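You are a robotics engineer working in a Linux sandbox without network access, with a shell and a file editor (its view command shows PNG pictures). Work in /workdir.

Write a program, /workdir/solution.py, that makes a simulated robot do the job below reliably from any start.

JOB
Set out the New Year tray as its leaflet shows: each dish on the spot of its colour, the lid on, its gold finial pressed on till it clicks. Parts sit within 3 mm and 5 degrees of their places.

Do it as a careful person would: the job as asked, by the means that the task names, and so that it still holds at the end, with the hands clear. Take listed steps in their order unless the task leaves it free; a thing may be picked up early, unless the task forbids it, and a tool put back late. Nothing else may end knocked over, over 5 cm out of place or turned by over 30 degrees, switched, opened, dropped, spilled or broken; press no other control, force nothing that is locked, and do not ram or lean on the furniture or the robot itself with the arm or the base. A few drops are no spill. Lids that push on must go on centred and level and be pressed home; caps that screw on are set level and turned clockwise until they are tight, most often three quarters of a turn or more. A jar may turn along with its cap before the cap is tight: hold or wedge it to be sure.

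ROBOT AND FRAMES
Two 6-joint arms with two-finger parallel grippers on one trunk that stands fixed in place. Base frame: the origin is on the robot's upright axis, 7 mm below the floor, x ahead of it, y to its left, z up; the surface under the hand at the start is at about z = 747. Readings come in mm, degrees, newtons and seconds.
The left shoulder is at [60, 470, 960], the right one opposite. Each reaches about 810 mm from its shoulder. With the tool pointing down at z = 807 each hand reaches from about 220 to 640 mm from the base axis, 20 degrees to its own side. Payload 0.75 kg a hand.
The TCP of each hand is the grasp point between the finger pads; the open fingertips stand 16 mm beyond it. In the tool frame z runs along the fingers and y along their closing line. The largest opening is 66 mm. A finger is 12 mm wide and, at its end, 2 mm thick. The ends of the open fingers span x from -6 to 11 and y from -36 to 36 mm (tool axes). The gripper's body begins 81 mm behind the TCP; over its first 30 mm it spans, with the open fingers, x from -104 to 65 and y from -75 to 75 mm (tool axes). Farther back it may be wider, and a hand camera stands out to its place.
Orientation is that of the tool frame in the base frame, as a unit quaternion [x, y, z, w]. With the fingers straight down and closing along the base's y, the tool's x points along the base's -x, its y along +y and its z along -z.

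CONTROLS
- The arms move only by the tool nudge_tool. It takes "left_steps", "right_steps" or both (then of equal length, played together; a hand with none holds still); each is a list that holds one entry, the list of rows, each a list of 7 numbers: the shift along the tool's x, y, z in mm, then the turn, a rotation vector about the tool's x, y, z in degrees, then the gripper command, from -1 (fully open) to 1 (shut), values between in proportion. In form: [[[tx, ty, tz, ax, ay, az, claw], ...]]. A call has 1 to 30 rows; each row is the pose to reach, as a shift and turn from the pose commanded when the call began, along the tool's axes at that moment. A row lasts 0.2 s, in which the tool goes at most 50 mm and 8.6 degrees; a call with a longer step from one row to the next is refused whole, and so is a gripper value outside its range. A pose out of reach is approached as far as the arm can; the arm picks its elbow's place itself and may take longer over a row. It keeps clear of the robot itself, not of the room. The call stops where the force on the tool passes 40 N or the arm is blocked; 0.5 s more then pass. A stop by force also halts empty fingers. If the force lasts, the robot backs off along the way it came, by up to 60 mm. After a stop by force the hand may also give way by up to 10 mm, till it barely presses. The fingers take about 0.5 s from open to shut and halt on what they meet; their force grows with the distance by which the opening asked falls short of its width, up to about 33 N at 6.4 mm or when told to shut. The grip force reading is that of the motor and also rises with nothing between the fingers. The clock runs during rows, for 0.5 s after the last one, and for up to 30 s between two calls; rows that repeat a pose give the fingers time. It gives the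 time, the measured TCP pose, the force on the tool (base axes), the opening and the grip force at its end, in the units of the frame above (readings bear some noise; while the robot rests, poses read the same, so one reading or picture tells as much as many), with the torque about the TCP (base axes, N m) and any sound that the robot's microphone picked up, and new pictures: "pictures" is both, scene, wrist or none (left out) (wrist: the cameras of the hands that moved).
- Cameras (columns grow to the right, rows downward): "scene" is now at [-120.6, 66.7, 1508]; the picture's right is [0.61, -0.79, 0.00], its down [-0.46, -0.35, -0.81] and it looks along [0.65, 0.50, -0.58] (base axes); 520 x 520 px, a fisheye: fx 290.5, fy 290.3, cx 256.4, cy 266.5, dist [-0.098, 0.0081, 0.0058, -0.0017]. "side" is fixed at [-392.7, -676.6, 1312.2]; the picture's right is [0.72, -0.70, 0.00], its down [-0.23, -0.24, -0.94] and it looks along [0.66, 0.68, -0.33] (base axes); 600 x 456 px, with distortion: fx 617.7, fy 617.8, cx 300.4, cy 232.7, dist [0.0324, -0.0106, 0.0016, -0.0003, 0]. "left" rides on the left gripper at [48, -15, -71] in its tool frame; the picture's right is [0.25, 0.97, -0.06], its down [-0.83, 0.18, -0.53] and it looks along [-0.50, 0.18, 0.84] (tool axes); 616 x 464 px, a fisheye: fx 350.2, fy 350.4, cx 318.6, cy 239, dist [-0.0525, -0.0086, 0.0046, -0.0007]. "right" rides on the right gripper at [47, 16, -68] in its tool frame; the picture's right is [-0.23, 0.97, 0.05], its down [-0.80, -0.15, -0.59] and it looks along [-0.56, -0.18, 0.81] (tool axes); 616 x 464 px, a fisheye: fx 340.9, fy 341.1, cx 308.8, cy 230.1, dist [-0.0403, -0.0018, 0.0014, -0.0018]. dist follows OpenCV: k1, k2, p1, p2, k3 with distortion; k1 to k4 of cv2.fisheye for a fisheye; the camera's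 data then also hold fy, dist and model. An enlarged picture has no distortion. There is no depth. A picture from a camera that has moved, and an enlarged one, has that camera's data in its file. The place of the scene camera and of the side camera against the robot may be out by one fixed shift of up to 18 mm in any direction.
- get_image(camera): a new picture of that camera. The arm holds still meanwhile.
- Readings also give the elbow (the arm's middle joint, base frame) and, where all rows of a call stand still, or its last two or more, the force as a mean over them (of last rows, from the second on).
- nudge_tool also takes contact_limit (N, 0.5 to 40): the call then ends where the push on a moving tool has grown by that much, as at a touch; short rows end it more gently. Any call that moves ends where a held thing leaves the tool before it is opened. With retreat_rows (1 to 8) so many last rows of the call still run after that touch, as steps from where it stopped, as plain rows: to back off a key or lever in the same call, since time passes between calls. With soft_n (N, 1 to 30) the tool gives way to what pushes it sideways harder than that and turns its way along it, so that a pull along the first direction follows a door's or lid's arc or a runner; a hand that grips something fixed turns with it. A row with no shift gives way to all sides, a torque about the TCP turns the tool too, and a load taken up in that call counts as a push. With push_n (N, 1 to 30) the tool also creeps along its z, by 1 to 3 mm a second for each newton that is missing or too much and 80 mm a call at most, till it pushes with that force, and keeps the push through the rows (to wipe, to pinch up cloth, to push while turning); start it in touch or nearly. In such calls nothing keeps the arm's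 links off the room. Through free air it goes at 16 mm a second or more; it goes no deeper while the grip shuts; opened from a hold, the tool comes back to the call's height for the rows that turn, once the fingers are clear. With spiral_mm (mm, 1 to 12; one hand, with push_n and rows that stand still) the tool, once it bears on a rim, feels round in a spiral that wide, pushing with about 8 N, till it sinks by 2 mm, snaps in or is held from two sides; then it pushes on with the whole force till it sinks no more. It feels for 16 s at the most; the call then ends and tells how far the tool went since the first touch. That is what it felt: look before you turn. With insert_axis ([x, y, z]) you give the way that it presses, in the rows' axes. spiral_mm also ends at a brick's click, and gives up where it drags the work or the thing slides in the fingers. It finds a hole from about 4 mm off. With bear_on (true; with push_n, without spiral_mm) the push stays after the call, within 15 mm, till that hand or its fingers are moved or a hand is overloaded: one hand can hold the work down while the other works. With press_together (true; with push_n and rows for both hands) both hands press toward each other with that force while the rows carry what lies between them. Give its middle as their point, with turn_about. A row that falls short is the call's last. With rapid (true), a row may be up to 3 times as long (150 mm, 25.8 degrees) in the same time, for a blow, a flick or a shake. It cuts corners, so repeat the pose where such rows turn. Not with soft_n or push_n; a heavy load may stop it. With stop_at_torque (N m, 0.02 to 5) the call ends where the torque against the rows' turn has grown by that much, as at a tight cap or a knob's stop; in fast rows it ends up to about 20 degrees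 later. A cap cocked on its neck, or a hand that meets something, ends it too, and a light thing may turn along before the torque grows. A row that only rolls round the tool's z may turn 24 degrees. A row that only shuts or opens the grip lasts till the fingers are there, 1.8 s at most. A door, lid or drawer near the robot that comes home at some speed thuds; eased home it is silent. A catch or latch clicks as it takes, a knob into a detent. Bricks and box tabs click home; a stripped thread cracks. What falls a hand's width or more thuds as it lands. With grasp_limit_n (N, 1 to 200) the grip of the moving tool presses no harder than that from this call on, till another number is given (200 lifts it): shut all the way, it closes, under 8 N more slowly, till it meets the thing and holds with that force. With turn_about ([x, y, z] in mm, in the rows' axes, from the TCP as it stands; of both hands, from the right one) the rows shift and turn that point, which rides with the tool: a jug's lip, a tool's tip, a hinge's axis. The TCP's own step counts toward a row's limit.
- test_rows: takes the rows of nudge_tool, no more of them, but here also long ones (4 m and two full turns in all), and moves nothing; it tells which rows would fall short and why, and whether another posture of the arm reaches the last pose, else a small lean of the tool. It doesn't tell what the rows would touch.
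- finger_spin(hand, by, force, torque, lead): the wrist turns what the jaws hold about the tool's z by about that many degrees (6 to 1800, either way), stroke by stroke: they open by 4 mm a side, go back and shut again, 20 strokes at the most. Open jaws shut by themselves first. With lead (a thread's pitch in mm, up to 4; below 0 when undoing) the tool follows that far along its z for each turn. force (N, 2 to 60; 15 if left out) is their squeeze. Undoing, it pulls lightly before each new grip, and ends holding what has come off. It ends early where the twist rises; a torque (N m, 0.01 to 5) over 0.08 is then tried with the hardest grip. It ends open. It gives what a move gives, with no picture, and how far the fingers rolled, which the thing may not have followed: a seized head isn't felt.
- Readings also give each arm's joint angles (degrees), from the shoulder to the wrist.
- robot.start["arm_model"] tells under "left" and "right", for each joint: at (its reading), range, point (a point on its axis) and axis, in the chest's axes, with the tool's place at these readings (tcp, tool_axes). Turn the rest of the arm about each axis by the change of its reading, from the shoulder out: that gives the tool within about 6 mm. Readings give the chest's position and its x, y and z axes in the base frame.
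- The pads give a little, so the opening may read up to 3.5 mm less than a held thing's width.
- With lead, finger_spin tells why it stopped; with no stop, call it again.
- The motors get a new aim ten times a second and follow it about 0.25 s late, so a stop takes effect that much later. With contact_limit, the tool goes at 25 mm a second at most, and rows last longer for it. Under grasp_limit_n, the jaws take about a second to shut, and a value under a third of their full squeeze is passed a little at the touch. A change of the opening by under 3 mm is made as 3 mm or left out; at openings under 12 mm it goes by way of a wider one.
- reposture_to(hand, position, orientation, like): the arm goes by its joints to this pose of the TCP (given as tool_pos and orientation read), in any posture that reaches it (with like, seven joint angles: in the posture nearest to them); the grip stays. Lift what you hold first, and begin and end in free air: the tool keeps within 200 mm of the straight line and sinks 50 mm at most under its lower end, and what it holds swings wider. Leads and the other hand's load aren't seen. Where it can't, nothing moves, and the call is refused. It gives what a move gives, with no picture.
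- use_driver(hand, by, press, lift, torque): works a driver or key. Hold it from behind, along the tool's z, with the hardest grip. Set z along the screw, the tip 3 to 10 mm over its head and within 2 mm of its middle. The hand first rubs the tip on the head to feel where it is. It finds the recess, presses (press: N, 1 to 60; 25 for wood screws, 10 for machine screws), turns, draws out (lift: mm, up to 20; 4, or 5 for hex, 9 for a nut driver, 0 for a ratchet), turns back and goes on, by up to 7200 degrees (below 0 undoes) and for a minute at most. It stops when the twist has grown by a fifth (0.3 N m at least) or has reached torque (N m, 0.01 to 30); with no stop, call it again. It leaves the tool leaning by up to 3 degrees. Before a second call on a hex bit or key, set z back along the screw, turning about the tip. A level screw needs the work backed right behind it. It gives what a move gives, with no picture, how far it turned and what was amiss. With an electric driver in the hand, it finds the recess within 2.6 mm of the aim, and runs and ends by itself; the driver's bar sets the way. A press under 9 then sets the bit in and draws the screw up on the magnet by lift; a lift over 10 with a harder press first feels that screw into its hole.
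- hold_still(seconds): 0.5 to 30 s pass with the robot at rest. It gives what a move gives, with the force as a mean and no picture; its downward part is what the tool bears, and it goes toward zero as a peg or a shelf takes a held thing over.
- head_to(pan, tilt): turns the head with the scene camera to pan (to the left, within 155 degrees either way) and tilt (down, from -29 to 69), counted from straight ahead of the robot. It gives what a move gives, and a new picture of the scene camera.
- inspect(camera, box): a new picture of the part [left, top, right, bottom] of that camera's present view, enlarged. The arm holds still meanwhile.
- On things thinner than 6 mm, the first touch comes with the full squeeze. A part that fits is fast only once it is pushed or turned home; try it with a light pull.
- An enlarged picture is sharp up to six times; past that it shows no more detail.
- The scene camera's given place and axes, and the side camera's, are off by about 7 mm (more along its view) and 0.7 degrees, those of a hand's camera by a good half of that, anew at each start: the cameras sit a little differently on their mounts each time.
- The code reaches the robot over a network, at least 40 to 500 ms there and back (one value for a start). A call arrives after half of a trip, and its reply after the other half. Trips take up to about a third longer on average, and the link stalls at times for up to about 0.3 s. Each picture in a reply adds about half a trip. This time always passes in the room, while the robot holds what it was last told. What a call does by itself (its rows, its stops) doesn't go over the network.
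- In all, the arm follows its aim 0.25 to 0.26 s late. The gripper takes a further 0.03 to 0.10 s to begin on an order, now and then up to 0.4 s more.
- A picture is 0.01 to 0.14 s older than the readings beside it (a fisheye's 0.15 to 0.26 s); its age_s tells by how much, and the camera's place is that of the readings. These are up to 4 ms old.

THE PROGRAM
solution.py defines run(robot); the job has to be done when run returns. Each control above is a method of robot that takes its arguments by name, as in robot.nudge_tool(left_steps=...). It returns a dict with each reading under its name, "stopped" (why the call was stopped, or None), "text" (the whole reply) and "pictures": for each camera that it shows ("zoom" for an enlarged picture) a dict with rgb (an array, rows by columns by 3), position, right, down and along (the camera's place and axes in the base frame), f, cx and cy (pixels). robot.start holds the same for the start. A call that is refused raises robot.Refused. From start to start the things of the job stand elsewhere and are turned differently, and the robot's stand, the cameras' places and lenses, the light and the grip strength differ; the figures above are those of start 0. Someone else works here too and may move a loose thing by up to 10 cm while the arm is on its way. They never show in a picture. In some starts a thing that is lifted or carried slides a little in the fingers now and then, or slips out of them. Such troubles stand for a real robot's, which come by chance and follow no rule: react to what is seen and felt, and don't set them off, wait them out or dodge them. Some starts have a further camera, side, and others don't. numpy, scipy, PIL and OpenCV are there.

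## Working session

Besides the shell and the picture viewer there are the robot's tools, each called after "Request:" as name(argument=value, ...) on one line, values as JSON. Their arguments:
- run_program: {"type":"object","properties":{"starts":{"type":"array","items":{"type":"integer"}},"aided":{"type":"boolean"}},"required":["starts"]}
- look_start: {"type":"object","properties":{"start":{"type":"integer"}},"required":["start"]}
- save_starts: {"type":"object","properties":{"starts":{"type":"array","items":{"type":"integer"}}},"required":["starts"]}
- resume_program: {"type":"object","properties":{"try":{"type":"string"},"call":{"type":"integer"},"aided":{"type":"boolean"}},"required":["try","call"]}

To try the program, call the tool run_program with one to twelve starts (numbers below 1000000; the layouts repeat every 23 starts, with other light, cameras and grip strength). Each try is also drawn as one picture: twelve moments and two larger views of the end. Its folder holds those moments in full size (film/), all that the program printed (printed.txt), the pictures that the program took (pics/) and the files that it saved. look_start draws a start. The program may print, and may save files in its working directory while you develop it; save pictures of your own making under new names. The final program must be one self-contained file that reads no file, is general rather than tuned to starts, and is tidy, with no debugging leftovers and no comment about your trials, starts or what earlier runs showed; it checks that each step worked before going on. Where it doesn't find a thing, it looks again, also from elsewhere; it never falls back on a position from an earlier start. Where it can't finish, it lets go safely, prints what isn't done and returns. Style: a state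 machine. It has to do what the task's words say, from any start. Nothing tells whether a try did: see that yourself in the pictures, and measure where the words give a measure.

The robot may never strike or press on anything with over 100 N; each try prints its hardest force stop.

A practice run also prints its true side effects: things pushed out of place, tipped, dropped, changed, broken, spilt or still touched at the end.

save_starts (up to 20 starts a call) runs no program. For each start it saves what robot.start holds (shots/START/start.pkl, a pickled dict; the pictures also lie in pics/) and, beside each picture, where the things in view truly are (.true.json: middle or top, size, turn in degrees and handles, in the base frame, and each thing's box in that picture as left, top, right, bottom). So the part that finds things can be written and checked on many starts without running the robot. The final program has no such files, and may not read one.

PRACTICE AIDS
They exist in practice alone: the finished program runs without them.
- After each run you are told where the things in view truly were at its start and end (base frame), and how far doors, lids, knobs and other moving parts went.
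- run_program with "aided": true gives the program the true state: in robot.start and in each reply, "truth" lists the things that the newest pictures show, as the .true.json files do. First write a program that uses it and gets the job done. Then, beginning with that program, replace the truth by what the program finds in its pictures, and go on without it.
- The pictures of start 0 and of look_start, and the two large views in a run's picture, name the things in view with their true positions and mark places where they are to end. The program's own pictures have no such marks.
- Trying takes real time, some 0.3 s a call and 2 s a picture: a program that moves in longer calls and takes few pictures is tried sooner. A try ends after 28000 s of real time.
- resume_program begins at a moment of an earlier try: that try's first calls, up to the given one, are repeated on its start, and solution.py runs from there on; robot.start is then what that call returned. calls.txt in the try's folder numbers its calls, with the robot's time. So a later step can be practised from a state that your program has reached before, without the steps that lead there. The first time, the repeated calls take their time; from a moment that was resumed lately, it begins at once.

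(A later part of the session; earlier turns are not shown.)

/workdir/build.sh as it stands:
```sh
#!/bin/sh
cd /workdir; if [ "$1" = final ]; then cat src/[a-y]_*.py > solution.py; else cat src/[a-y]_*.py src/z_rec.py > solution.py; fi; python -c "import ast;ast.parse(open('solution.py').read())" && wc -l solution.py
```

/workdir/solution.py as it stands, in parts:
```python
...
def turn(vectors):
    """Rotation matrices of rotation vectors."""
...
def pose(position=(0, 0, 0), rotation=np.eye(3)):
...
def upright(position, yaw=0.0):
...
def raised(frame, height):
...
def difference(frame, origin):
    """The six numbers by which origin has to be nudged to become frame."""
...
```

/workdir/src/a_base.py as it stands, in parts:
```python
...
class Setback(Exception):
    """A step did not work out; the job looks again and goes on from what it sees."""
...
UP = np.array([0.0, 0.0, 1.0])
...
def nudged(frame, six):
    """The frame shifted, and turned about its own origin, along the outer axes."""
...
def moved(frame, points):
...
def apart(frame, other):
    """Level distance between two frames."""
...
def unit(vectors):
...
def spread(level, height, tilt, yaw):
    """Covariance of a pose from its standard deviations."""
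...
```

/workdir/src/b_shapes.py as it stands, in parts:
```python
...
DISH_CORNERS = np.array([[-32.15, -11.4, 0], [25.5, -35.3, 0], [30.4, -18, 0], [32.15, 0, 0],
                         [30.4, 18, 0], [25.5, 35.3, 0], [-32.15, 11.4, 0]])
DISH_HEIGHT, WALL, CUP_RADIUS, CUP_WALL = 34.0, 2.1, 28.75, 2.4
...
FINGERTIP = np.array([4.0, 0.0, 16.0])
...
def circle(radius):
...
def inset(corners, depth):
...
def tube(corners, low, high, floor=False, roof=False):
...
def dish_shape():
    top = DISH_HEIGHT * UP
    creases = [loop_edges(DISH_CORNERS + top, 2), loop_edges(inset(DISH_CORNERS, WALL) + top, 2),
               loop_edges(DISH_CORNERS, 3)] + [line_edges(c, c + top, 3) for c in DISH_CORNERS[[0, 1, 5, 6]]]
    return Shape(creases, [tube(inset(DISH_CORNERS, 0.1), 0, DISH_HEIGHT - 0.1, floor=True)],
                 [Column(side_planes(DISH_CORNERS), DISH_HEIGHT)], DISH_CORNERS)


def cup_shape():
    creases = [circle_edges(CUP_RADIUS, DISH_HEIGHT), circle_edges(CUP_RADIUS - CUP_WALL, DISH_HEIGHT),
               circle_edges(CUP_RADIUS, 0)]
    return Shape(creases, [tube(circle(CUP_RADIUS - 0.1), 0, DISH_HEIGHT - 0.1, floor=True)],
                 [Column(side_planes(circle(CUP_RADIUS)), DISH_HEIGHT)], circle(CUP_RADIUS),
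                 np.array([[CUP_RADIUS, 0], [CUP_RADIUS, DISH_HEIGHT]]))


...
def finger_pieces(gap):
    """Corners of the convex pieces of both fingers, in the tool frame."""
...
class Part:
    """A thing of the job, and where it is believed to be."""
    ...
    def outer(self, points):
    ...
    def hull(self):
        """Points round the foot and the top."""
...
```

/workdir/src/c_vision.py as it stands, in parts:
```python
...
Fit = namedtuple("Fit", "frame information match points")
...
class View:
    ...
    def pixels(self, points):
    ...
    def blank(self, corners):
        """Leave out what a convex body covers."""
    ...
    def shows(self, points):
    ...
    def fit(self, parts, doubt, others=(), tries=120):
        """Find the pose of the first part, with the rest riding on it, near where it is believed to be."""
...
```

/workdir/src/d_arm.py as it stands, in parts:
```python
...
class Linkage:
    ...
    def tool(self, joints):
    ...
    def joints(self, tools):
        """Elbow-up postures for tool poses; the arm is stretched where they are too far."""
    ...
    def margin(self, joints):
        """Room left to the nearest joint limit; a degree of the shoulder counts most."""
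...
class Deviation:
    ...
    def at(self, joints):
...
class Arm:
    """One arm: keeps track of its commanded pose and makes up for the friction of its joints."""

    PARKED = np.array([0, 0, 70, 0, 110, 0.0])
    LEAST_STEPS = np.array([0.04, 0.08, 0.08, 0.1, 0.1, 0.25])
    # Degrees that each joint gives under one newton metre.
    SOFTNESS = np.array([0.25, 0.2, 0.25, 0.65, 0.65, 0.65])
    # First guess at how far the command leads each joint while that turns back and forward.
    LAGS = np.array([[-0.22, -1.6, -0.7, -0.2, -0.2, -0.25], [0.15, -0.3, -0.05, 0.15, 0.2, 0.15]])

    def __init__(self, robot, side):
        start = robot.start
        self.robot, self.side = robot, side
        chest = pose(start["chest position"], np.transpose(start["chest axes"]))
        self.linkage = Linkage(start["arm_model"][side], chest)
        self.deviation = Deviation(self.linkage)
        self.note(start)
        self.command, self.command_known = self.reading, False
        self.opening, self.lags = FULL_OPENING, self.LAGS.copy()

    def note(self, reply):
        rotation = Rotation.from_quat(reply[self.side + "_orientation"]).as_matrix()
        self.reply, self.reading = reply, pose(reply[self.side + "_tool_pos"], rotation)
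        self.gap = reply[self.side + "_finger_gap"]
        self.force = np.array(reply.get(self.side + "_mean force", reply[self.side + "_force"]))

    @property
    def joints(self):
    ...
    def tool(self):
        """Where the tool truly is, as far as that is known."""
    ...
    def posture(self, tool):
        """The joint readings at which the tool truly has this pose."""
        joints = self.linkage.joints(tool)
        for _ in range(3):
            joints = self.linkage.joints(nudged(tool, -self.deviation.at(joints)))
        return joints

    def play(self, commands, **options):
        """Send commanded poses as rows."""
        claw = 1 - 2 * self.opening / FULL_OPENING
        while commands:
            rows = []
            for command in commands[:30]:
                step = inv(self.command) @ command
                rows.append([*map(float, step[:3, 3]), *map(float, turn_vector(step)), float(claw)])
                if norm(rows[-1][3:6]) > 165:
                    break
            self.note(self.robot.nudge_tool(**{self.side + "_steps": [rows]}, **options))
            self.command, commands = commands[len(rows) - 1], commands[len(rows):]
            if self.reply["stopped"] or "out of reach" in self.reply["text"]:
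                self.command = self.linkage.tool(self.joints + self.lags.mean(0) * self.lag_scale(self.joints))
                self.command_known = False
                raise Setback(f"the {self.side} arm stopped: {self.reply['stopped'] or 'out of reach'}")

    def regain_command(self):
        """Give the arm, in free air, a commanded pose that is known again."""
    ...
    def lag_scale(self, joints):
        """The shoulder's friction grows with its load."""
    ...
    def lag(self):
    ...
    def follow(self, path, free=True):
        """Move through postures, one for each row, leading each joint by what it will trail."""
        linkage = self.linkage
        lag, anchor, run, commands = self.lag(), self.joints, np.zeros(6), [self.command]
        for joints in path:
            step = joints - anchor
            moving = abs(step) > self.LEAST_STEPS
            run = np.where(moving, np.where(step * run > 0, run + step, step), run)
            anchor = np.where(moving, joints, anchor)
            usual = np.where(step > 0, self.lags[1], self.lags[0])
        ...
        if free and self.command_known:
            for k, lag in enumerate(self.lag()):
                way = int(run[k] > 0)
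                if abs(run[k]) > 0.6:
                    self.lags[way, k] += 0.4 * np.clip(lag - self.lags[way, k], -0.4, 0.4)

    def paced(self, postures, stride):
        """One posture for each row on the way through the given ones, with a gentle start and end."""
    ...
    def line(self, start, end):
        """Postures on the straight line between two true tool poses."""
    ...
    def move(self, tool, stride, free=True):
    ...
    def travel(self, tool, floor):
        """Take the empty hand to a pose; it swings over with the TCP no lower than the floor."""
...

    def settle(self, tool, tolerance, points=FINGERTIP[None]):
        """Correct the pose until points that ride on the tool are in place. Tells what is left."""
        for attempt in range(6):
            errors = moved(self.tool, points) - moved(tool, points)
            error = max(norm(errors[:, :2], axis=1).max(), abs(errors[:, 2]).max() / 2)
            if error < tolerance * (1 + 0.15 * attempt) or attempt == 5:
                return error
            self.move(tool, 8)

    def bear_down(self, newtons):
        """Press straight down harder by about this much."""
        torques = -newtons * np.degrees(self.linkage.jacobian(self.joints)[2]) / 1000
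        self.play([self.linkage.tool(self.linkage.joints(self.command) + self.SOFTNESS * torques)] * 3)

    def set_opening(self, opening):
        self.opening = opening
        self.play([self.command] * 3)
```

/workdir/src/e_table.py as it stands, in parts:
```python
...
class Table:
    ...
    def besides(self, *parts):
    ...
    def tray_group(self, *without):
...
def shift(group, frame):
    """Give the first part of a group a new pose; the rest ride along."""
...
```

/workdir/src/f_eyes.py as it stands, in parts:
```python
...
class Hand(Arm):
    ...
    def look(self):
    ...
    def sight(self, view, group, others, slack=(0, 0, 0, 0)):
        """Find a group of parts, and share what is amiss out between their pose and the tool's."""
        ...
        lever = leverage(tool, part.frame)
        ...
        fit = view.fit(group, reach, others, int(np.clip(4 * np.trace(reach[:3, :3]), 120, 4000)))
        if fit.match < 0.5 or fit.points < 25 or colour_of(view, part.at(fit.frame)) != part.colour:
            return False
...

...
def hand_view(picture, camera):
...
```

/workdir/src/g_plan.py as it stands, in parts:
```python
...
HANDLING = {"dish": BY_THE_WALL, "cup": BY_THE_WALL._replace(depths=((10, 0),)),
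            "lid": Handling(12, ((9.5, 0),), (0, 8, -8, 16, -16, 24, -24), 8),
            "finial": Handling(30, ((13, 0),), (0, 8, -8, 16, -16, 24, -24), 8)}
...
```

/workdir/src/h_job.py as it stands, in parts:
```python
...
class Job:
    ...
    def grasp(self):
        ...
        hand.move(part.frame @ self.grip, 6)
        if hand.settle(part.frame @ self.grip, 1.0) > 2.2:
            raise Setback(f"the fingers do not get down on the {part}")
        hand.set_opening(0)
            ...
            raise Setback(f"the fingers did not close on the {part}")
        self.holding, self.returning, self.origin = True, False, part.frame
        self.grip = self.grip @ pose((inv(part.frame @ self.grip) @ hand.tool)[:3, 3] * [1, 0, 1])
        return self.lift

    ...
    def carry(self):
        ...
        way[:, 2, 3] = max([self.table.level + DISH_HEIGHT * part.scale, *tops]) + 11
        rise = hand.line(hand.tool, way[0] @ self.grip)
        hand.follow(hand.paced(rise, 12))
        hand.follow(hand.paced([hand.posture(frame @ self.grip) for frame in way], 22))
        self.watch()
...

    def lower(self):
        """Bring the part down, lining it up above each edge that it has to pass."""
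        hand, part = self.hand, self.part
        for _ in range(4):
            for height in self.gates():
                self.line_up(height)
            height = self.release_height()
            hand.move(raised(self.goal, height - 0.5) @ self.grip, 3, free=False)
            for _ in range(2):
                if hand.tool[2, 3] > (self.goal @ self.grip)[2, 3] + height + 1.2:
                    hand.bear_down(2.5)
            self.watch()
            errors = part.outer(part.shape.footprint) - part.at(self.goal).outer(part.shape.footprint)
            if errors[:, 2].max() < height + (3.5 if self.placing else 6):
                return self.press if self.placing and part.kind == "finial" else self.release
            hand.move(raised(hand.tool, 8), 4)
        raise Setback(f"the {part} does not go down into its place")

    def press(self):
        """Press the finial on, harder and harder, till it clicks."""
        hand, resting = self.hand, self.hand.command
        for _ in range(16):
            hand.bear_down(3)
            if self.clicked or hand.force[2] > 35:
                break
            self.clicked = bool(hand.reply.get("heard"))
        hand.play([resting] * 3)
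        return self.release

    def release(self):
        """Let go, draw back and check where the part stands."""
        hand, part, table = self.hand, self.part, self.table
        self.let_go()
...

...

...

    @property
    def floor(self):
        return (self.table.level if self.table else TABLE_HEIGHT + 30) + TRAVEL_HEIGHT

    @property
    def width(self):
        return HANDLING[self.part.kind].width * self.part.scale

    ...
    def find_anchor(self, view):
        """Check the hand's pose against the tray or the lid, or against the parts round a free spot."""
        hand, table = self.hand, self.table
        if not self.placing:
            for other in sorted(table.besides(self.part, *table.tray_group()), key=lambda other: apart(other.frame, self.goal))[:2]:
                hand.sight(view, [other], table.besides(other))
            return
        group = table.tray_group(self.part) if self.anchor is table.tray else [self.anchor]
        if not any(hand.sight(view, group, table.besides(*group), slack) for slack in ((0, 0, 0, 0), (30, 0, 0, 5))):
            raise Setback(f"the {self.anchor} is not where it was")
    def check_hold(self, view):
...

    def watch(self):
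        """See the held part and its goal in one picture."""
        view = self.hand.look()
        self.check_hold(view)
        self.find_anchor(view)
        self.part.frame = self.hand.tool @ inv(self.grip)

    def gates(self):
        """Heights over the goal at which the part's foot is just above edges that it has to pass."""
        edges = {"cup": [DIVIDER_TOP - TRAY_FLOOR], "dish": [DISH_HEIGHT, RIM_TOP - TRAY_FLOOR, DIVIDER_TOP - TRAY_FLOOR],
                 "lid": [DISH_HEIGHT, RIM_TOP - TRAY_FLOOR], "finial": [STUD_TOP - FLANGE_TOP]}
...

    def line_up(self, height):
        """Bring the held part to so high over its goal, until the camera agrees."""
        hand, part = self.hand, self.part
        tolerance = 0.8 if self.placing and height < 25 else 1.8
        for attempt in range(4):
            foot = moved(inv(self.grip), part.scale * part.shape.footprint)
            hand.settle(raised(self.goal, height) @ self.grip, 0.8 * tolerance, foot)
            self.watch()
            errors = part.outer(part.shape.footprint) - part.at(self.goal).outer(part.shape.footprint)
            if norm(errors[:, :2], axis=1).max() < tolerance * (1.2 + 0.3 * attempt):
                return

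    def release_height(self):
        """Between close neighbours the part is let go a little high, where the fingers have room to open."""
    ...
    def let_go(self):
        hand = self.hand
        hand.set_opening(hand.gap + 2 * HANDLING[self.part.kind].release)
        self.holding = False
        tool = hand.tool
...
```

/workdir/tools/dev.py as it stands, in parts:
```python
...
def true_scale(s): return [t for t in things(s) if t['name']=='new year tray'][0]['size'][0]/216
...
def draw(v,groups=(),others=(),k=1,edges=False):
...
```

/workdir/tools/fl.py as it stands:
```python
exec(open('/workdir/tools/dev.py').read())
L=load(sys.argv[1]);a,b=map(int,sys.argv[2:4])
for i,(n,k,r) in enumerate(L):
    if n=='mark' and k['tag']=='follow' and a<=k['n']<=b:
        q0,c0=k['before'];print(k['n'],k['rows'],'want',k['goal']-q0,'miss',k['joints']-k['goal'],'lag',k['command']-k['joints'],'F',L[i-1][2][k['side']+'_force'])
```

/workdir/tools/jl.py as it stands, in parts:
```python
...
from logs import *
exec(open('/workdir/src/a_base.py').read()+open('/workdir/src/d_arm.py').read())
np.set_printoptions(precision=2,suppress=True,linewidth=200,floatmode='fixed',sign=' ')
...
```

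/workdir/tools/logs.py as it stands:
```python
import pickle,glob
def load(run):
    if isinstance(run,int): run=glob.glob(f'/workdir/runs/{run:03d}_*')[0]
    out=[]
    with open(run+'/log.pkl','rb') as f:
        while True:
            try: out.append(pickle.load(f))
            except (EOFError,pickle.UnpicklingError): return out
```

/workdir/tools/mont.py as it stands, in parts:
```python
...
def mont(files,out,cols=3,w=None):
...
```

```bash
cd /workdir && (python tools/fl.py runs/013_start3 218 226; python tools/fl.py runs/013_start3 262 276;  python tools/fl.py runs/013_start3 312 319) | tr -s ' '
```

```text
218 5 want [-0.13 2.69 1.03 0.89 -3.97 -1.21] miss [ 0.05 0.05 -0.27 -0.2 0.3 -0.05] lag [-0.06 -0.32 0.23 0.25 -0.38 -0.29] F [0.1, -1.0, 0.5]
220 2 want [-0.1 0.89 0.56 0.62 -1.61 -0.51] miss [ 0.02 -0.02 -0.06 -0.18 0.35 -0.17] lag [-0.13 -0.27 0.31 0.31 -0.55 -0.36] F [0.1, -0.1, -0.5]
221 2 want [-0.02 0.02 0.06 0.18 -0.35 0.17] miss [ 0.06 0.04 0.24 0.11 -0.37 -0.18] lag [-0.19 -0.31 0.07 0.2 -0.18 -0.19] F [0.7, -0.2, 1.1]
222 2 want [-0.06 -0.04 -0.24 -0.11 0.37 0.18] miss [-0.05 0.13 -0.29 -0.01 0.08 -0.12] lag [-0.14 -0.44 -0.53 -0.16 0.11 -0.06] F [-0.5, 0.4, -0.4]
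223 2 want [ 0.05 -0.13 0.29 0.01 -0.08 0.12] miss [ 0.01 -0.07 0.35 0.09 -0.24 -0.2 ] lag [ 0.17 -1.42 -0.28 -0.24 0.35 0.14] F [2.2, -1.4, -0.9]
224 2 want [-0.01 0.07 -0.35 -0.09 0.24 0.2 ] miss [-0.02 -0.1 -0.37 -0.07 0.48 0.17] lag [ 0.19 -1.33 -0.45 -0.18 -0.13 -0.02] F [-0.3, 0.2, -1.9]
226 2 want [-0.02 0.12 0.31 0.21 -0.32 -0.34] miss [-0.05 -0.04 0.22 0.28 -0.48 -0.53] lag [ 0.15 -0.24 -0.15 -0.07 0.14 0.2 ] F [1.1, -0.2, 0.1]
262 7 want [-2.06 0.99 4.5 3.35 -6.85 0.79] miss [-0.15 -0. 0.12 0.1 0. 0.08] lag [-0.12 -0.47 -0.2 0.05 -0.22 0.06] F [1.0, 0.9, 1.5]
263 2 want [ 0.15 0. -0.12 -0.1 -0. -0.08] miss [-0.15 0.23 -0.2 0.02 0.12 -0.03] lag [ 0.18 -0.71 -0.5 -0.2 -0.34 0.08] F [-1.2, -2.6, 0.1]
264 2 want [ 0.15 -0.23 0.2 -0.02 -0.12 0.03] miss [ 0.14 0.21 -0.2 -0.06 0.17 -0.03] lag [ 0.04 -2.25 0.07 -0.14 -0.51 0.12] F [3.5, 2.9, -1.3]
266 2 want [-0.28 0.7 -2.4 0.55 2.02 -0.21] miss [-0.15 -0.31 0.87 0.06 -0.54 0.24] lag [-0.06 -0.16 -1.57 0.05 0.76 -0.03] F [-3.7, -3.5, 1.1]
267 2 want [ 0.15 0.31 -0.87 -0.06 0.54 -0.24] miss [-0.1 0.36 -0.34 -0.05 0.84 0.15] lag [ 0.13 -0.52 -0.52 0.1 -0.09 -0.17] F [-0.7, -1.1, 1.1]
268 2 want [ 0.1 -0.36 0.34 0.05 -0.84 -0.15] miss [ 0.02 0.35 -0.34 -0.08 0.76 -0.09] lag [ 0.11 -2.4 0.21 0.17 -0.98 -0.09] F [0.9, 1.6, -1.2]
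269 2 want [-0.02 -0.35 0.34 0.08 -0.76 0.09] miss [ 0. 0.29 -0.06 0.17 0.15 -0.14] lag [ 0.11 -2.69 0.27 0. -0.53 0.05] F [5.2, 4.6, -1.7]
271 5 want [ 0.06 1.19 0.59 -0.28 -2.08 0.34] miss [ 0.03 0.08 0.43 0.17 -0.18 -0.11] lag [ 0.13 -0.43 -0.18 -0.35 -0.26 0.21] F [1.1, 0.1, 0.8]
272 2 want [-0.03 -0.08 -0.43 -0.17 0.18 0.11] miss [-0. 0.21 -0.29 -0.14 0.65 0.01] lag [ 0.13 -0.64 -0.43 -0.21 -0.27 0.2 ] F [-4.7, -4.6, 1.7]
273 2 want [ 0. -0.21 0.29 0.14 -0.65 -0.01] miss [ 0. 0.2 0.2 0.19 -0.25 0.08] lag [ 0.13 -2.26 -0.33 -0.08 -0.12 0.12] F [3.6, 4.9, -1.4]
274 2 want [-0. -0.2 -0.2 -0.19 0.25 -0.08] miss [ 0.05 0.1 -0.03 0.02 0.4 0.25] lag [ 0.08 -2.36 -0.7 -0.2 -0.02 -0.13] F [1.0, -0.2, -0.1]
275 2 want [-0.05 -0.1 0.03 -0.02 -0.4 -0.25] miss [-0.09 0.04 -0.25 -0.21 -0.36 0.15] lag [-0.12 -2.4 -0.45 0. 0.1 -0.28] F [5.1, 4.7, -1.8]
276 2 want [ 0.09 -0.04 0.25 0.21 0.36 -0.15] miss [-0.1 0.01 0.36 -0.06 0.21 -0.23] lag [ 0.13 -2.41 -0.49 0.17 0.17 -0.05] F [1.9, 0.8, -1.5]
312 6 want [-0.08 2.72 1.66 -0.21 -4.39 -0.8 ] miss [ 0.01 -0.14 0.15 0.11 -0.27 0.02] lag [ 0.07 -0.25 -0.24 -0.17 0.01 -0.37] F [0.8, -0.6, 1.2]
314 6 want [-0.12 2.42 -0.2 0.03 -1.77 0.26] miss [ 0.09 0.18 -0.23 0.07 -0.17 0.03] lag [-0.07 -0.52 -0.58 -0.14 0.03 0.18] F [-1.5, 3.2, 0.6]
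315 2 want [-0.09 -0.18 0.23 -0.07 0.17 -0.03] miss [ 0.08 0.04 0.18 0.13 -0.09 0.07] lag [-0.15 -1.9 -0.34 -0.27 0.34 0.11] F [1.8, -2.6, -1.0]
316 2 want [-0.08 -0.04 -0.18 -0.13 0.09 -0.07] miss [ 0.08 0.03 -0.01 0.1 0.22 0.08] lag [-0.23 -1.93 -0.81 -0.37 0.12 0.03] F [0.5, -1.5, -1.7]
317 2 want [-0.08 -0.03 0.01 -0.1 -0.22 -0.08] miss [-0.1 -0.18 -0.04 0.02 -0.36 -0.13] lag [-0.13 -1.75 -0.77 -0.39 0.28 0.16] F [1.4, -1.8, -1.2]
318 2 want [ 0.1 0.18 0.04 -0.02 0.36 0.13] miss [-0.1 -0.16 -0.11 -0.21 -0. 0.17] lag [ 0.24 -0.25 -0.66 -0.17 0.28 -0.01] F [-0.5, 1.3, 0.0]
319 2 want [ 0.1 0.16 0.11 0.21 0. -0.17] miss [0.12 0.13 0.21 0.15 0.26 0.25] lag [ 0.12 -0.39 -0.36 -0.09 0.02 -0.25] F [-0.2, 1.1, 0.6]
```

```bash
cd /workdir && python - <<'E'
s=open('src/d_arm.py').read()
s=s.replace('''            for k, lag in enumerate(self.lag()):
                way = int(run[k] > 0)
                if abs(run[k]) > 0.6:
                    self.lags[way, k] += 0.4 * np.clip(lag - self.lags[way, k], -0.4, 0.4)
''','''            self.learn_lags(run, self.lag() - lag)

    def learn_lags(self, run, excess):
        """Go mainly by the tool's position, which the robot aims for more exactly than its orientation."""
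        jacobian = self.linkage.jacobian(self.joints) * self.lag_scale(self.joints)
        weighted = jacobian.T / np.square([0.4, 0.4, 0.4, 0.35, 0.35, 0.35]) @ jacobian
        change = solve(weighted + np.diag(self.LAG_DOUBTS ** -2), weighted @ excess)
        for k in np.flatnonzero(abs(run) > 0.5):
            self.lags[int(run[k] > 0), k] += 0.6 * np.clip(change[k], -0.4, 0.4)
''').replace('''
    def __init__(self, robot, side):
        start = robot.start''','''    LAG_DOUBTS = np.array([0.06, 0.15, 0.1, 0.06, 0.06, 0.1])

    def __init__(self, robot, side):
        start = robot.start''').replace("[[-0.22, -1.6, -0.7, -0.2, -0.2, -0.25], [0.15, -0.3, -0.05, 0.15, 0.2, 0.15]]","[[-0.14, -1.6, -0.6, -0.15, -0.15, -0.2], [0.14, -0.35, -0.15, 0.15, 0.15, 0.2]]")
open('src/d_arm.py','w').write(s)
E
cat > exp/runup.py <<'E'
def run(robot):
    a=Arm(robot,'left');a.regain_command();g=np.random.default_rng(1);R={}
    for i in range(14):
        while True:
            T=upright([447+g.uniform(-70,90),362+g.uniform(-70,70),812],g.uniform(-120,120))@pose(rotation=turn([0,180+g.choice([0,13,-13,25,-25]),0]))
            if a.linkage.margin(a.linkage.joints(T))>20: break
        a.travel(raised(T,25),880);q=a.posture(T)
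        def rec(n): e=difference(a.reading@pose([0,0,30]),T@pose([0,0,30]));R.setdefault(n,[]).append(e)
        a.move(T,8);rec('move')
        J=a.linkage.jacobian(q);down=q-a.posture(raised(T,10));s=np.sign(down[0])
        for name,size,prof in(('sharp1',1,(1,1,0)),('sharp2',1,(1,1,.5,0)),('small',.6,(1,1,0)),('eased',1.5,(1,1,.6,.25,.07,0))):
            ru=size*np.array([.6*s,.8,1,-1.3*s,-1.8,1.2])
            for k in range(2): a.follow([q-ru*p for p in prof]);rec(name+str(k))
        T=raised(T,-10);a.move(T,3);rec('then down')
    for n,e in R.items():
        e=np.array(e);print(n,'level',np.sort(norm(e[:,:2],axis=1))[[3,7,11,13]].round(1),'z',e[:,2].mean().round(1),e[:,2].std().round(1),'rot',e[:,3:].std(0).round(2))
    print(a.lags.round(2))
E
cat src/[a-y]_*.py exp/runup.py > solution.py
```

```text
(no output)
```

Request:
run_program(starts=[3], aided=true)

```text
start 3: the program ran to its end; ended at 338 s after 162 calls; force stops 0; side effects: none; picture: runs/014_start3/film.png
truly, at the start (base frame, mm): new year tray middle [447.0, 362.0, 756.0], turned -84.0 degrees; candy cup middle [423.0, 116.0, 762.0], turned 12.0 degrees; peanut roll dish middle [546.0, 171.0, 762.0], turned 150.0 degrees; roast peanut dish middle [296.0, -22.0, 762.0], turned -79.0 degrees; sesame ball dish middle [541.0, 81.0, 762.0], turned 111.0 degrees; green pea dish middle [559.0, -19.0, 762.0], turned 15.0 degrees; peanut roll dish middle [260.0, 336.0, 762.0], turned -16.0 degrees; roast peanut dish middle [311.0, 99.0, 762.0], turned 69.0 degrees; sesame ball dish middle [280.0, 231.0, 762.0], turned -23.0 degrees; green pea dish middle [453.0, 3.0, 762.0], turned 76.0 degrees; window lid middle [365.0, 686.0, 773.0], turned -61.0 degrees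; lid finial middle [244.0, 445.0, 759.0], turned -94.0 degrees; new year tray board middle [418.0, 333.0, 739.0], turned -85.0 degrees
truly, at the end (base frame, mm): new year tray middle [447.0, 362.0, 756.0], turned -84.0 degrees; candy cup middle [423.0, 116.0, 762.0], turned 12.0 degrees; peanut roll dish middle [546.0, 171.0, 762.0], turned 150.0 degrees; roast peanut dish middle [296.0, -22.0, 762.0], turned -79.0 degrees; sesame ball dish middle [541.0, 81.0, 762.0], turned 111.0 degrees; green pea dish middle [559.0, -19.0, 762.0], turned 15.0 degrees; peanut roll dish middle [260.0, 336.0, 762.0], turned -16.0 degrees; roast peanut dish middle [311.0, 99.0, 762.0], turned 69.0 degrees; sesame ball dish middle [280.0, 231.0, 762.0], turned -23.0 degrees; green pea dish middle [453.0, 3.0, 762.0], turned 76.0 degrees; window lid middle [365.0, 686.0, 773.0], turned -61.0 degrees; lid finial middle [244.0, 445.0, 759.0], turned -94.0 degrees; new year tray board middle [418.0, 333.0, 739.0], turned -85.0 degrees; new year tray leaflet middle [726.0, 425.0, 866.0], turned -75.0 degrees
move level [0.3 0.5 0.9 1.5] z 0.1 0.5 rot [0.11 0.14 0.18]
sharp10 level [0.4 0.5 0.9 1.3] z 0.1 0.4 rot [0.15 0.1  0.14]
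sharp11 level [0.5 0.7 0.9 1.6] z -0.1 0.6 rot [0.18 0.13 0.29]
sharp20 level [0.4 0.6 1.3 1.5] z 0.1 0.6 rot [0.12 0.1  0.19]
sharp21 level [0.5 0.8 1.1 1.8] z -0.1 0.5 rot [0.15 0.16 0.21]
small0 level [0.4 0.9 1.2 1.7] z -0.1 0.5 rot [0.13 0.07 0.19]
small1 level [0.4 0.7 1.5 2.1] z -0.5 0.8 rot [0.19 0.11 0.2 ]
eased0 level [0.4 0.5 0.8 1.3] z 0.1 0.5 rot [0.21 0.11 0.21]
eased1 level [0.5 0.7 1.1 1.3] z 0.0 0.4 rot [0.16 0.1  0.26]
then down level [0.6 0.8 1.4 1.9] z -0.3 0.6 rot [0.16 0.13 0.24]
[[-0.12 -1.6  -0.6  -0.18 -0.16 -0.16]
 [ 0.16 -0.27 -0.07  0.19  0.15  0.24]]
```

```bash
cd /workdir && cat >> tools/dev.py <<'E'
def fits(run):
    """yield (mark, view, parts, others) for every hand-camera fit in a run"""
    L=load(run) if isinstance(run,str) else run;pic=None;state=None
    for n,k,r in L:
        if n=='get_image': pic=r
        if n!='mark': continue
        if k['tag']=='state': state=k
        if k['tag']=='look': look=k;cache={}
        if k['tag']=='fit':
            def view(k=k,look=look,pic=pic,cache=cache):
                if not cache:
                    v=cache['v']=hand_view(pic['pictures'][look['side']],look['mount'])
                    for p in finger_pieces(look['gap']): v.blank(p)
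                cache['v'].camera=k['camera'];return cache['v']
            yield dict(k,state=state['name'],look=look,truth=pic.get('truth'),fit=Fit(*k['fit'])),view,[Part(*p) for p in k['parts']],[Part(*p) for p in k['others']]
def show(run,calls,out='/tmp/a.png',w=690,cols=2,edges=False):
    ims={}
    for k,view,parts,others in fits(run):
        if k['n'] in calls:
            v=view();shift(parts,k['fit'].frame);im=draw(v,[parts],others,edges=edges)
            if k['n'] in ims: base=draw(v,edges=edges);m=(im!=base).any(2);ims[k['n']][m]=im[m]
            else: ims[k['n']]=im;cv2.putText(im,'%d %s'%(k['n'],k['state']),(5,20),0,.7,(0,255,255),2)
    mont(list(ims.values()),out,cols,w)
E
cat > tools/show.py <<'E'
exec(open('/workdir/tools/dev.py').read())
show(glob.glob('/workdir/runs/'+sys.argv[1])[0],list(map(int,sys.argv[2:])))
E
python tools/show.py 013_start3 227 382 402 415
```

```text
(no output)
```

View /tmp/a.png

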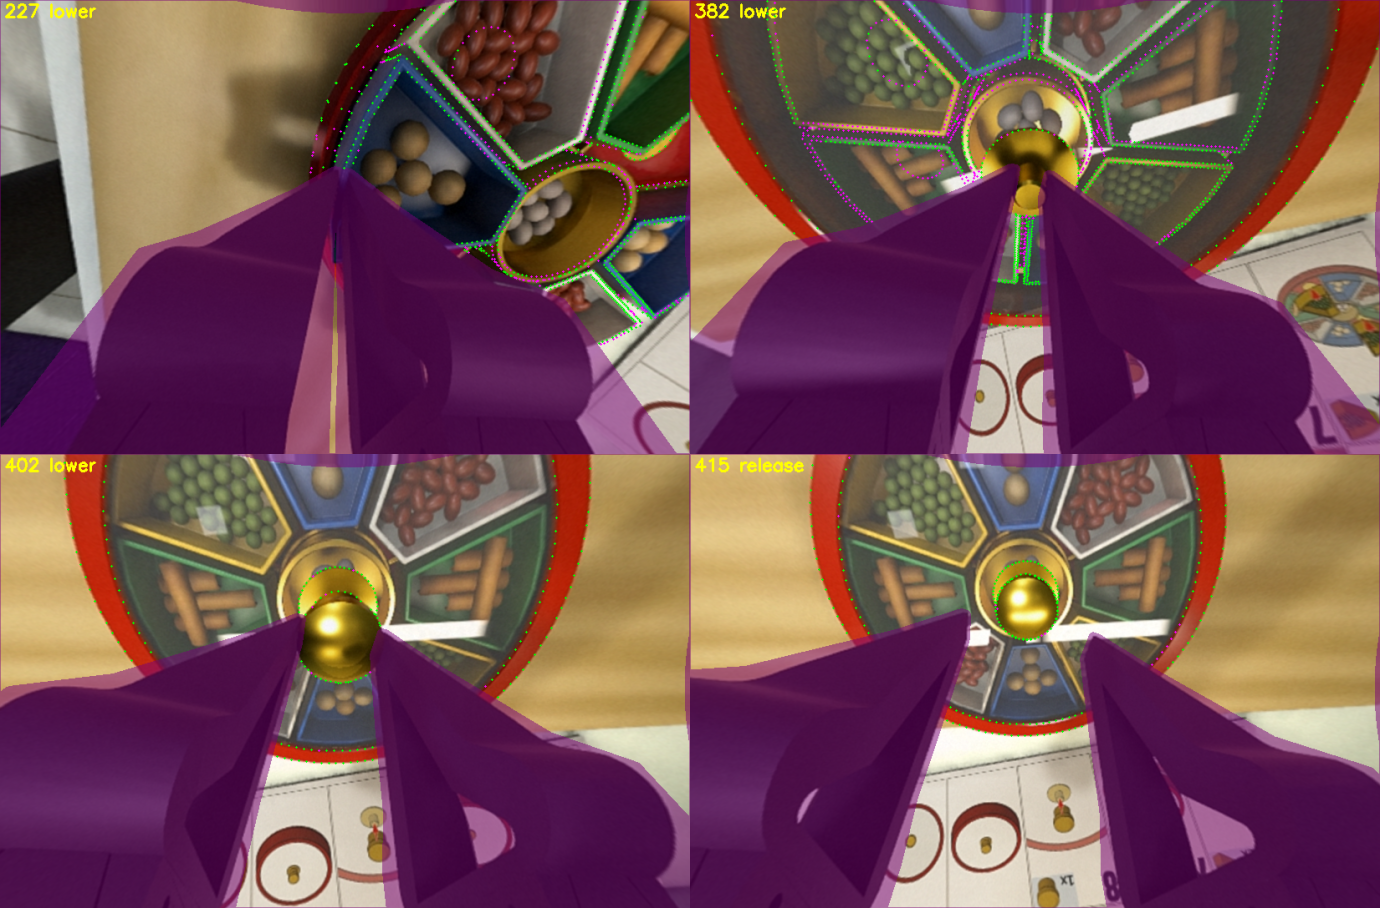

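```bash
cd /workdir && python - <<'E'
exec(open('/workdir/tools/dev.py').read())
L=load('runs/013_start3');T=[r['truth'] for n,k,r in L if isinstance(r,dict) and r.get('truth')]
seen={}
for t in T[-8:]:
    for x in t: seen[x['name'],tuple(x['centre'])]=x
print([(k[0][:9],x['foot_top_z']) for k,x in seen.items()],true_scale(3))
for k,view,parts,others in fits(L):
    if parts[0].kind=='tray' and len(parts) in(2,3) and k['state'] in('carry','release'):
        v=view();f=v.fit(parts[:1],spread(2,2,1,1),parts[1:]+others);shift(parts,f.frame)
        print('%.3f'%parts[0].scale,[(p.kind,((inv(f.frame)@v.fit([p],spread(2,2,.1,1),[q for q in parts+others if q is not p]).frame)[2,3]/p.scale).round(1).item()) for p in parts[1:]])
E
```

```text
[('new year ', [745.0, 766.0]), ('candy cup', [754.0, 789.0]), ('peanut ro', [753.0, 786.0]), ('roast pea', [753.0, 786.0]), ('sesame ba', [753.0, 786.0]), ('green pea', [753.0, 786.0]), ('peanut ro', [753.0, 786.0]), ('roast pea', [753.0, 786.0]), ('sesame ba', [753.0, 786.0]), ('green pea', [753.0, 786.0]), ('window li', [753.0, 809.0]), ('lid finia', [796.0, 825.0]), ('new year ', [733.0, 745.0]), ('new year ', [733.0, 998.0])] 0.9814814814814815
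0.980 [('cup', 9.2)]
0.980 [('cup', 9.5)]
0.980 [('cup', 8.9), ('dish', 8.0)]
0.980 [('cup', 9.0), ('dish', 8.0)]
```

```bash
cd /workdir && python - <<'E'
exec(open('/workdir/tools/dev.py').read())
L=load('runs/013_start3');last=None
for i,(n,k,r) in enumerate(L):
    if isinstance(r,dict) and r.get('truth'):
        for x in r['truth']:
            if 'cup' in x['name']:
                c=(x['centre'],x['foot_top_z'],x.get('tilt'),x['size'])
                if c!=last: print(c);last=c
ims=[]
for k,view,parts,others in fits(L):
    if k['state']=='prepare':
        v=view();shift(parts,k['fit'].frame);im=draw(v,[],k=3);u=np.int32(v.pixels(parts[0].outer(8*UP))*3);ims.append(im[max(u[1]-230,0):u[1]+230,max(u[0]-230,0):u[0]+230])
mont(ims[1:3],'/tmp/a.png',3)
E
```

```text
([423.0, 116.0, 762.0], [745.0, 778.0], 0, [56.0, 56.0, 33.0])
([424.0, 115.0, 762.0], [745.0, 778.0], 0, [56.0, 56.0, 33.0])
([422.0, 116.0, 766.0], [749.0, 783.0], 1, [56.0, 56.0, 33.0])
([421.0, 117.0, 802.0], [785.0, 819.0], 1, [56.0, 56.0, 33.0])
([448.0, 364.0, 806.0], [789.0, 823.0], 0, [56.0, 56.0, 33.0])
([448.0, 363.0, 781.0], [764.0, 798.0], 1, [56.0, 56.0, 33.0])
([447.0, 362.0, 781.0], [763.0, 798.0], 1, [56.0, 56.0, 33.0])
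([446.0, 363.0, 772.0], [755.0, 790.0], 1, [56.0, 56.0, 33.0])
([447.0, 363.0, 771.0], [754.0, 789.0], 1, [56.0, 56.0, 33.0])
([445.0, 363.0, 771.0], [754.0, 789.0], 1, [56.0, 56.0, 33.0])
([447.0, 363.0, 771.0], [754.0, 789.0], 1, [56.0, 56.0, 33.0])
([448.0, 363.0, 771.0], [754.0, 789.0], 1, [56.0, 56.0, 33.0])
```

View /tmp/a.png

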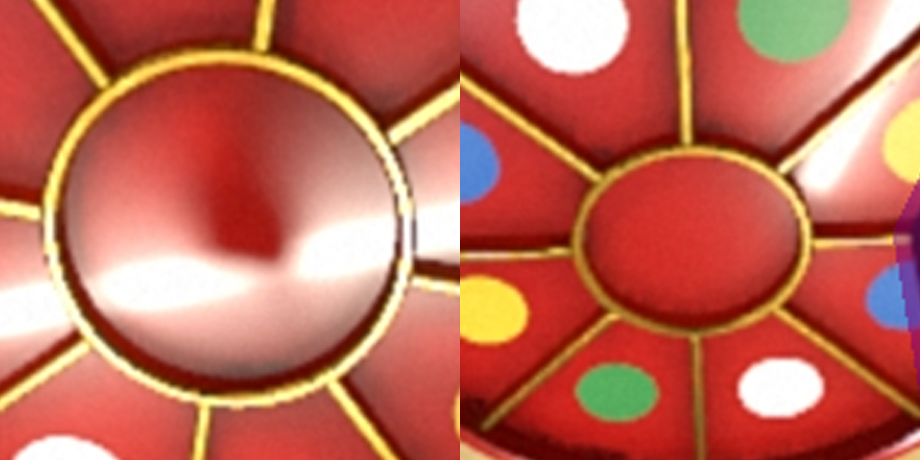

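```bash
cd /workdir && sed -n 14,42p runs/013_start3/printed.txt | grep -v held| cut -c1-120; python - <<'E'
exec(open('/workdir/tools/dev.py').read())
L=load('runs/013_start3');c=0;last=None
for i,(n,k,r) in enumerate(L[1:]):
    if n=='mark': continue
    c+=1
    if 30<c<46 and 'left_force' in r: print(c,r['left_tool_pos'],r['left_force'],r['left_finger_gap'])
    if c<140 and r.get('truth'):
        x=[(x['name'][:3],x['centre'],x['yaw']) for x in r['truth'] if 'cup' in x['name'] or x['name']=='new year tray']
        if len(x)==2 and x!=last: print(c,x);last=x
E
```

```text
     #34 sight tray ok m0.85 n277 sur [0.8 0.3 0.3 0.5 -0.1 0.1] moved [0.1 0.0 0.0 0.0 -0.0 0.0]
     #34 OFF [0.5 0.7 35.8 -0.7 0.2 -0.9]
  #34 lower
     #36 settle 2 calls left 0.6 [-0.1 -0.8 -0.3 0.2 0.1 -0.0]
     #37 sight tray ok m0.83 n270 sur [0.0 0.2 0.2 0.3 -0.0 -0.0] moved [0.0 0.0 0.0 0.0 -0.0 -0.0]
     #37 OFF [0.2 -0.8 10.3 0.4 -0.5 0.1]
     #39 bear F [0.9 -0.2 5.5] at [472.7 351.8 792.7] None
     #40 sight tray ok m0.82 n264 sur [-0.2 0.2 -0.2 0.2 -0.0 -0.0] moved [-0.1 0.0 -0.0 0.0 -0.0 -0.0]
     #40 OFF [-0.6 0.4 1.4 1.1 0.4 -0.4]
  #40 release
     #44 sight tray ok m0.86 n347 sur [-1.4 0.4 0.2 0.1 -0.0 0.1] moved [-0.4 0.1 0.0 0.0 -0.0 0.0]
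  => cup PLACED [-1.0 0.0 -0.0 -0.0 0.0 -1.5] m0.83
  #44 choose
  MOVE green dish by left from [539.1 174.1 746.6] to [446.4 300.2 754.5] placing True lean 0 site [29.6 8.7 23.5]
  #44 approach
     #46 sight green dish ok m0.90 n239 sur [1.2 -0.7 -0.9 -0.4 -0.0 -0.5] moved [0.9 -0.3 -0.0 -0.0 -0.0 -0.4]
  #46 grasp
     #47 settle 1 calls left 0.7 [-0.5 -0.5 0.2 -0.1 -0.3 0.1]
     #48 sight green dish ok m0.87 n204 sur [0.1 -0.6 -0.1 -0.2 -0.0 -0.1] moved [0.0 -0.3 -0.0 -0.0 -0.0 -0.0]
     #49 settle 0 calls left 0.2 [0.1 0.2 -0.1 -0.1 -0.2 0.2]
  #50 lift
  #52 carry
     #55 sight tray ok m0.66 n429 sur [-1.7 -0.2 -0.2 0.0 0.3 0.2] moved [-0.3 -0.0 -0.0 0.0 0.0 -0.0]
     #55 OFF [0.9 -0.9 44.9 0.2 -0.5 -0.2]
1 [('new', [447.0, 362.0, 756.0], -84.0), ('can', [423.0, 116.0, 762.0], 12.0)]
29 [('new', [447.0, 362.0, 756.0], -84.0), ('can', [424.0, 115.0, 762.0], 13.0)]
30 [('new', [447.0, 362.0, 756.0], -84.0), ('can', [422.0, 116.0, 766.0], 13.0)]
32 [440.0, 92.4, 824.3] [0.2, -2.0, -3.2] 2.6
32 [('new', [447.0, 362.0, 756.0], -84.0), ('can', [421.0, 117.0, 802.0], 13.0)]
33 [473.7, 353.2, 828.0] [2.9, -0.2, -1.5] 2.6
33 [('new', [447.0, 362.0, 756.0], -84.0), ('can', [448.0, 364.0, 806.0], 38.0)]
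35 [473.9, 352.5, 803.0] [0.5, -1.0, 1.2] 2.6
35 [('new', [447.0, 362.0, 756.0], -84.0), ('can', [448.0, 363.0, 781.0], 39.0)]
36 [473.1, 351.2, 802.4] [0.6, -0.8, -1.1] 2.6
36 [('new', [447.0, 362.0, 756.0], -84.0), ('can', [447.0, 362.0, 781.0], 39.0)]
38 [472.2, 351.9, 793.6] [0.6, -1.2, 6.3] 2.6
38 [('new', [447.0, 362.0, 756.0], -84.0), ('can', [446.0, 363.0, 772.0], 38.0)]
39 [472.7, 351.8, 792.7] [0.2, -0.8, 6.7] 2.6
39 [('new', [447.0, 362.0, 756.0], -84.0), ('can', [447.0, 363.0, 771.0], 38.0)]
41 [470.5, 352.2, 788.9] [0.2, 0.4, 1.3] 7.6
42 [470.5, 353.1, 802.9] [0.2, -0.6, -2.6] 7.3
42 [('new', [446.0, 363.0, 756.0], -84.0), ('can', [445.0, 363.0, 771.0], 38.0)]
43 [470.7, 351.7, 839.1] [0.6, -0.4, -2.2] 7.3
45 [511.3, 168.6, 835.6] [1.0, -0.6, 0.9] 16.2
139 [('new', [447.0, 363.0, 756.0], -83.0), ('can', [447.0, 363.0, 771.0], 39.0)]
```

```bash
cd /workdir && python - <<'E'
def sub(f,a,b):
    s=open('src/'+f).read();assert s.count(a)==1,(f,a,s.count(a));open('src/'+f,'w').write(s.replace(a,b))
def between(f,a,b,new):
    s=open('src/'+f).read();i=s.index(a);j=s.index(b,i);open('src/'+f,'w').write(s[:i]+new+s[j:])
open('tools/ed.py','w').write('''def sub(f,a,b):
    s=open('/workdir/src/'+f).read();assert s.count(a)==1,(f,a,s.count(a));open('/workdir/src/'+f,'w').write(s.replace(a,b))
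def between(f,a,b,new):
    s=open('/workdir/src/'+f).read();i=s.index(a);j=s.index(b,i);open('/workdir/src/'+f,'w').write(s[:i]+new+s[j:])
''')
sub('b_shapes.py',"tube(inset(DISH_CORNERS, 0.1), 0, DISH","tube(inset(DISH_CORNERS, 0.1), 0.8, DISH")
sub('b_shapes.py',"tube(circle(CUP_RADIUS - 0.1), 0, DISH","tube(circle(CUP_RADIUS - 0.1), 0.8, DISH")
between('d_arm.py','    def settle','    def bear_down','''    def settle(self, tool, tolerance, points=FINGERTIP[None]):
        """Go to a pose, and try again until points that ride on the tool are in place.

        The joints stick and slip over short ways, so each new try takes a run-up that moves them all.
        """
        outward = unit((tool[:3, 3] - self.linkage.shoulder) * [1, 1, 0])
        run_up = nudged(tool, np.r_[10 * UP, 1.3 * outward + UP])
        for attempt in range(6):
            errors = moved(self.tool, points) - moved(tool, points)
            error = max(norm(errors[:, :2], axis=1).max(), abs(errors[:, 2]).max() / 2.5)
            if error < tolerance * (1 + 0.1 * attempt) or attempt == 5:
                return error
            if errors[:, 2].min() > 4:
                self.move(tool, 8)
            else:
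                self.follow([self.posture(run_up)] * 3 + [self.posture(tool)])

''')
sub('d_arm.py','''    def set_opening''','''    def at_ease(self):
        """The commanded pose in which the arm stays where it is and presses on nothing."""
        return self.linkage.tool(self.joints + self.lags.mean(0) * self.lag_scale(self.joints))

    def relax(self):
        self.play([self.at_ease()] * 3)

    def set_opening''')
sub('d_arm.py','''                self.command = self.linkage.tool(self.joints + self.lags.mean(0) * self.lag_scale(self.joints))
                self.command_known = False
''','''                self.command, self.command_known = self.at_ease(), False
''')
sub('h_job.py','''        if hand.settle(part.frame @ self.grip, 1.0) > 2.2:
            raise''','''        miss = hand.tool[:3, 3] - (part.frame @ self.grip)[:3, 3]
        if miss[2] > 1.5 or norm(miss[:2]) > 1.8:
            miss = hand.settle(part.frame @ self.grip, 1.0) * UP * 2.5
        if miss[2] > 4:
            raise''')
sub('h_job.py','''        rise = hand.line(hand.tool, way[0] @ self.grip)
        hand.follow(hand.paced(rise, 12))
''','''        for _ in range(3):
            hand.move(way[0] @ self.grip, 12)
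            if hand.tool[2, 3] > (way[0] @ self.grip)[2, 3] - 3:
                break
''')
between('h_job.py','    def lower','    def release','''    def lower(self):
        """Bring the part down, lining it up above each edge that it has to pass."""
        hand, kind = self.hand, self.part.kind
        for _ in range(4):
            for height in self.gates():
                self.line_up(height)
            height = self.release_height()
            hand.move(raised(self.goal, height - 0.3) @ self.grip, 3, free=False)
            aside, high = self.watch()
            for _ in range(HANDLING[kind].pushes if self.placing else 0):
                if high < height + 0.8 or aside > 2.5 or (kind == "dish" and high > height + 4):
                    break
                hand.bear_down(3)
                aside, high = self.watch()
            if self.placing and kind == "finial" and high < 6:
                return self.press
            if high < height + (2.5 if self.placing else 6):
                return self.release
            hand.move(raised(hand.tool, 10), 4)
        raise Setback(f"the {self.part} does not go down into its place")

    def press(self):
        """Press the finial on, harder and harder, till it clicks."""
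        hand = self.hand
        for _ in range(20):
            if hand.clicks or hand.force[2] > 35:
                break
            hand.bear_down(3)
        self.clicked = bool(hand.clicks)
        return self.release

''')
sub('h_job.py','''        self.holding, self.returning, self.origin = True, False, part.frame
''','''        self.holding, self.returning, self.origin, hand.clicks = True, False, part.frame, 0
''')
sub('d_arm.py','''        self.note(start)
''','''        self.clicks = 0
        self.note(start)
''')
sub('d_arm.py','''reply[self.side + "_force"]))
''','''reply[self.side + "_force"]))
        self.clicks += any(sound in str(reply.get("heard")) for sound in ("snap", "click"))
''')
between('h_job.py','    def watch','    def gates','''    def watch(self):
        """See the held part and its goal in one picture. Tells how far aside and how high its foot is."""
        view, part = self.hand.look(), self.part
        self.check_hold(view)
        self.find_anchor(view)
        part.frame = self.hand.tool @ inv(self.grip)
        errors = part.outer(self.foot) - part.at(self.goal).outer(self.foot)
        return norm(errors[:, :2], axis=1).max(), errors[:, 2].mean()

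''')
between('h_job.py','    def line_up','    def release_height','''    def line_up(self, height):
        """Bring the held part to so high over its goal, until the camera agrees."""
        tolerance = 0.8 if self.placing and height < 25 else 1.8
        for attempt in range(4):
            foot = moved(inv(self.grip), self.part.scale * self.foot)
            self.hand.settle(raised(self.goal, height) @ self.grip, tolerance, foot)
            if self.watch()[0] < tolerance * (1.25 + 0.25 * attempt):
                return

''')
sub('h_job.py','''    @property
    def goal(self):''','''    @property
    def foot(self):
        """The points of the part that are lined up; how a round part is turned hardly matters."""
        return DISH_CORNERS if self.part.kind == "dish" else circle(0.3 * self.part.radius)

    @property
    def goal(self):''')
sub('h_job.py','''        hand = self.hand
        hand.set_opening(hand.gap + 2''','''        hand = self.hand
        hand.relax()
        hand.set_opening(hand.gap + 2''')
between('h_job.py','''        if not self.placing:
            for other in sorted''','        group = table.tray_group(self.part) if','''        if not self.placing:
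            others = [other for other in table.besides(self.part, *table.tray_group()) if view.shows(other.hull()).mean() > 0.6]
            for other in sorted(others, key=lambda other: apart(other.frame, self.goal))[:2]:
                hand.sight(view, [other], table.besides(other))
            return
''')
sub('f_eyes.py',"if fit.match < 0.5 or","if fit.match < (0.5 if len(group) == 1 else 0.38) or")
E
./build.sh
```

```text
1863 solution.py
```

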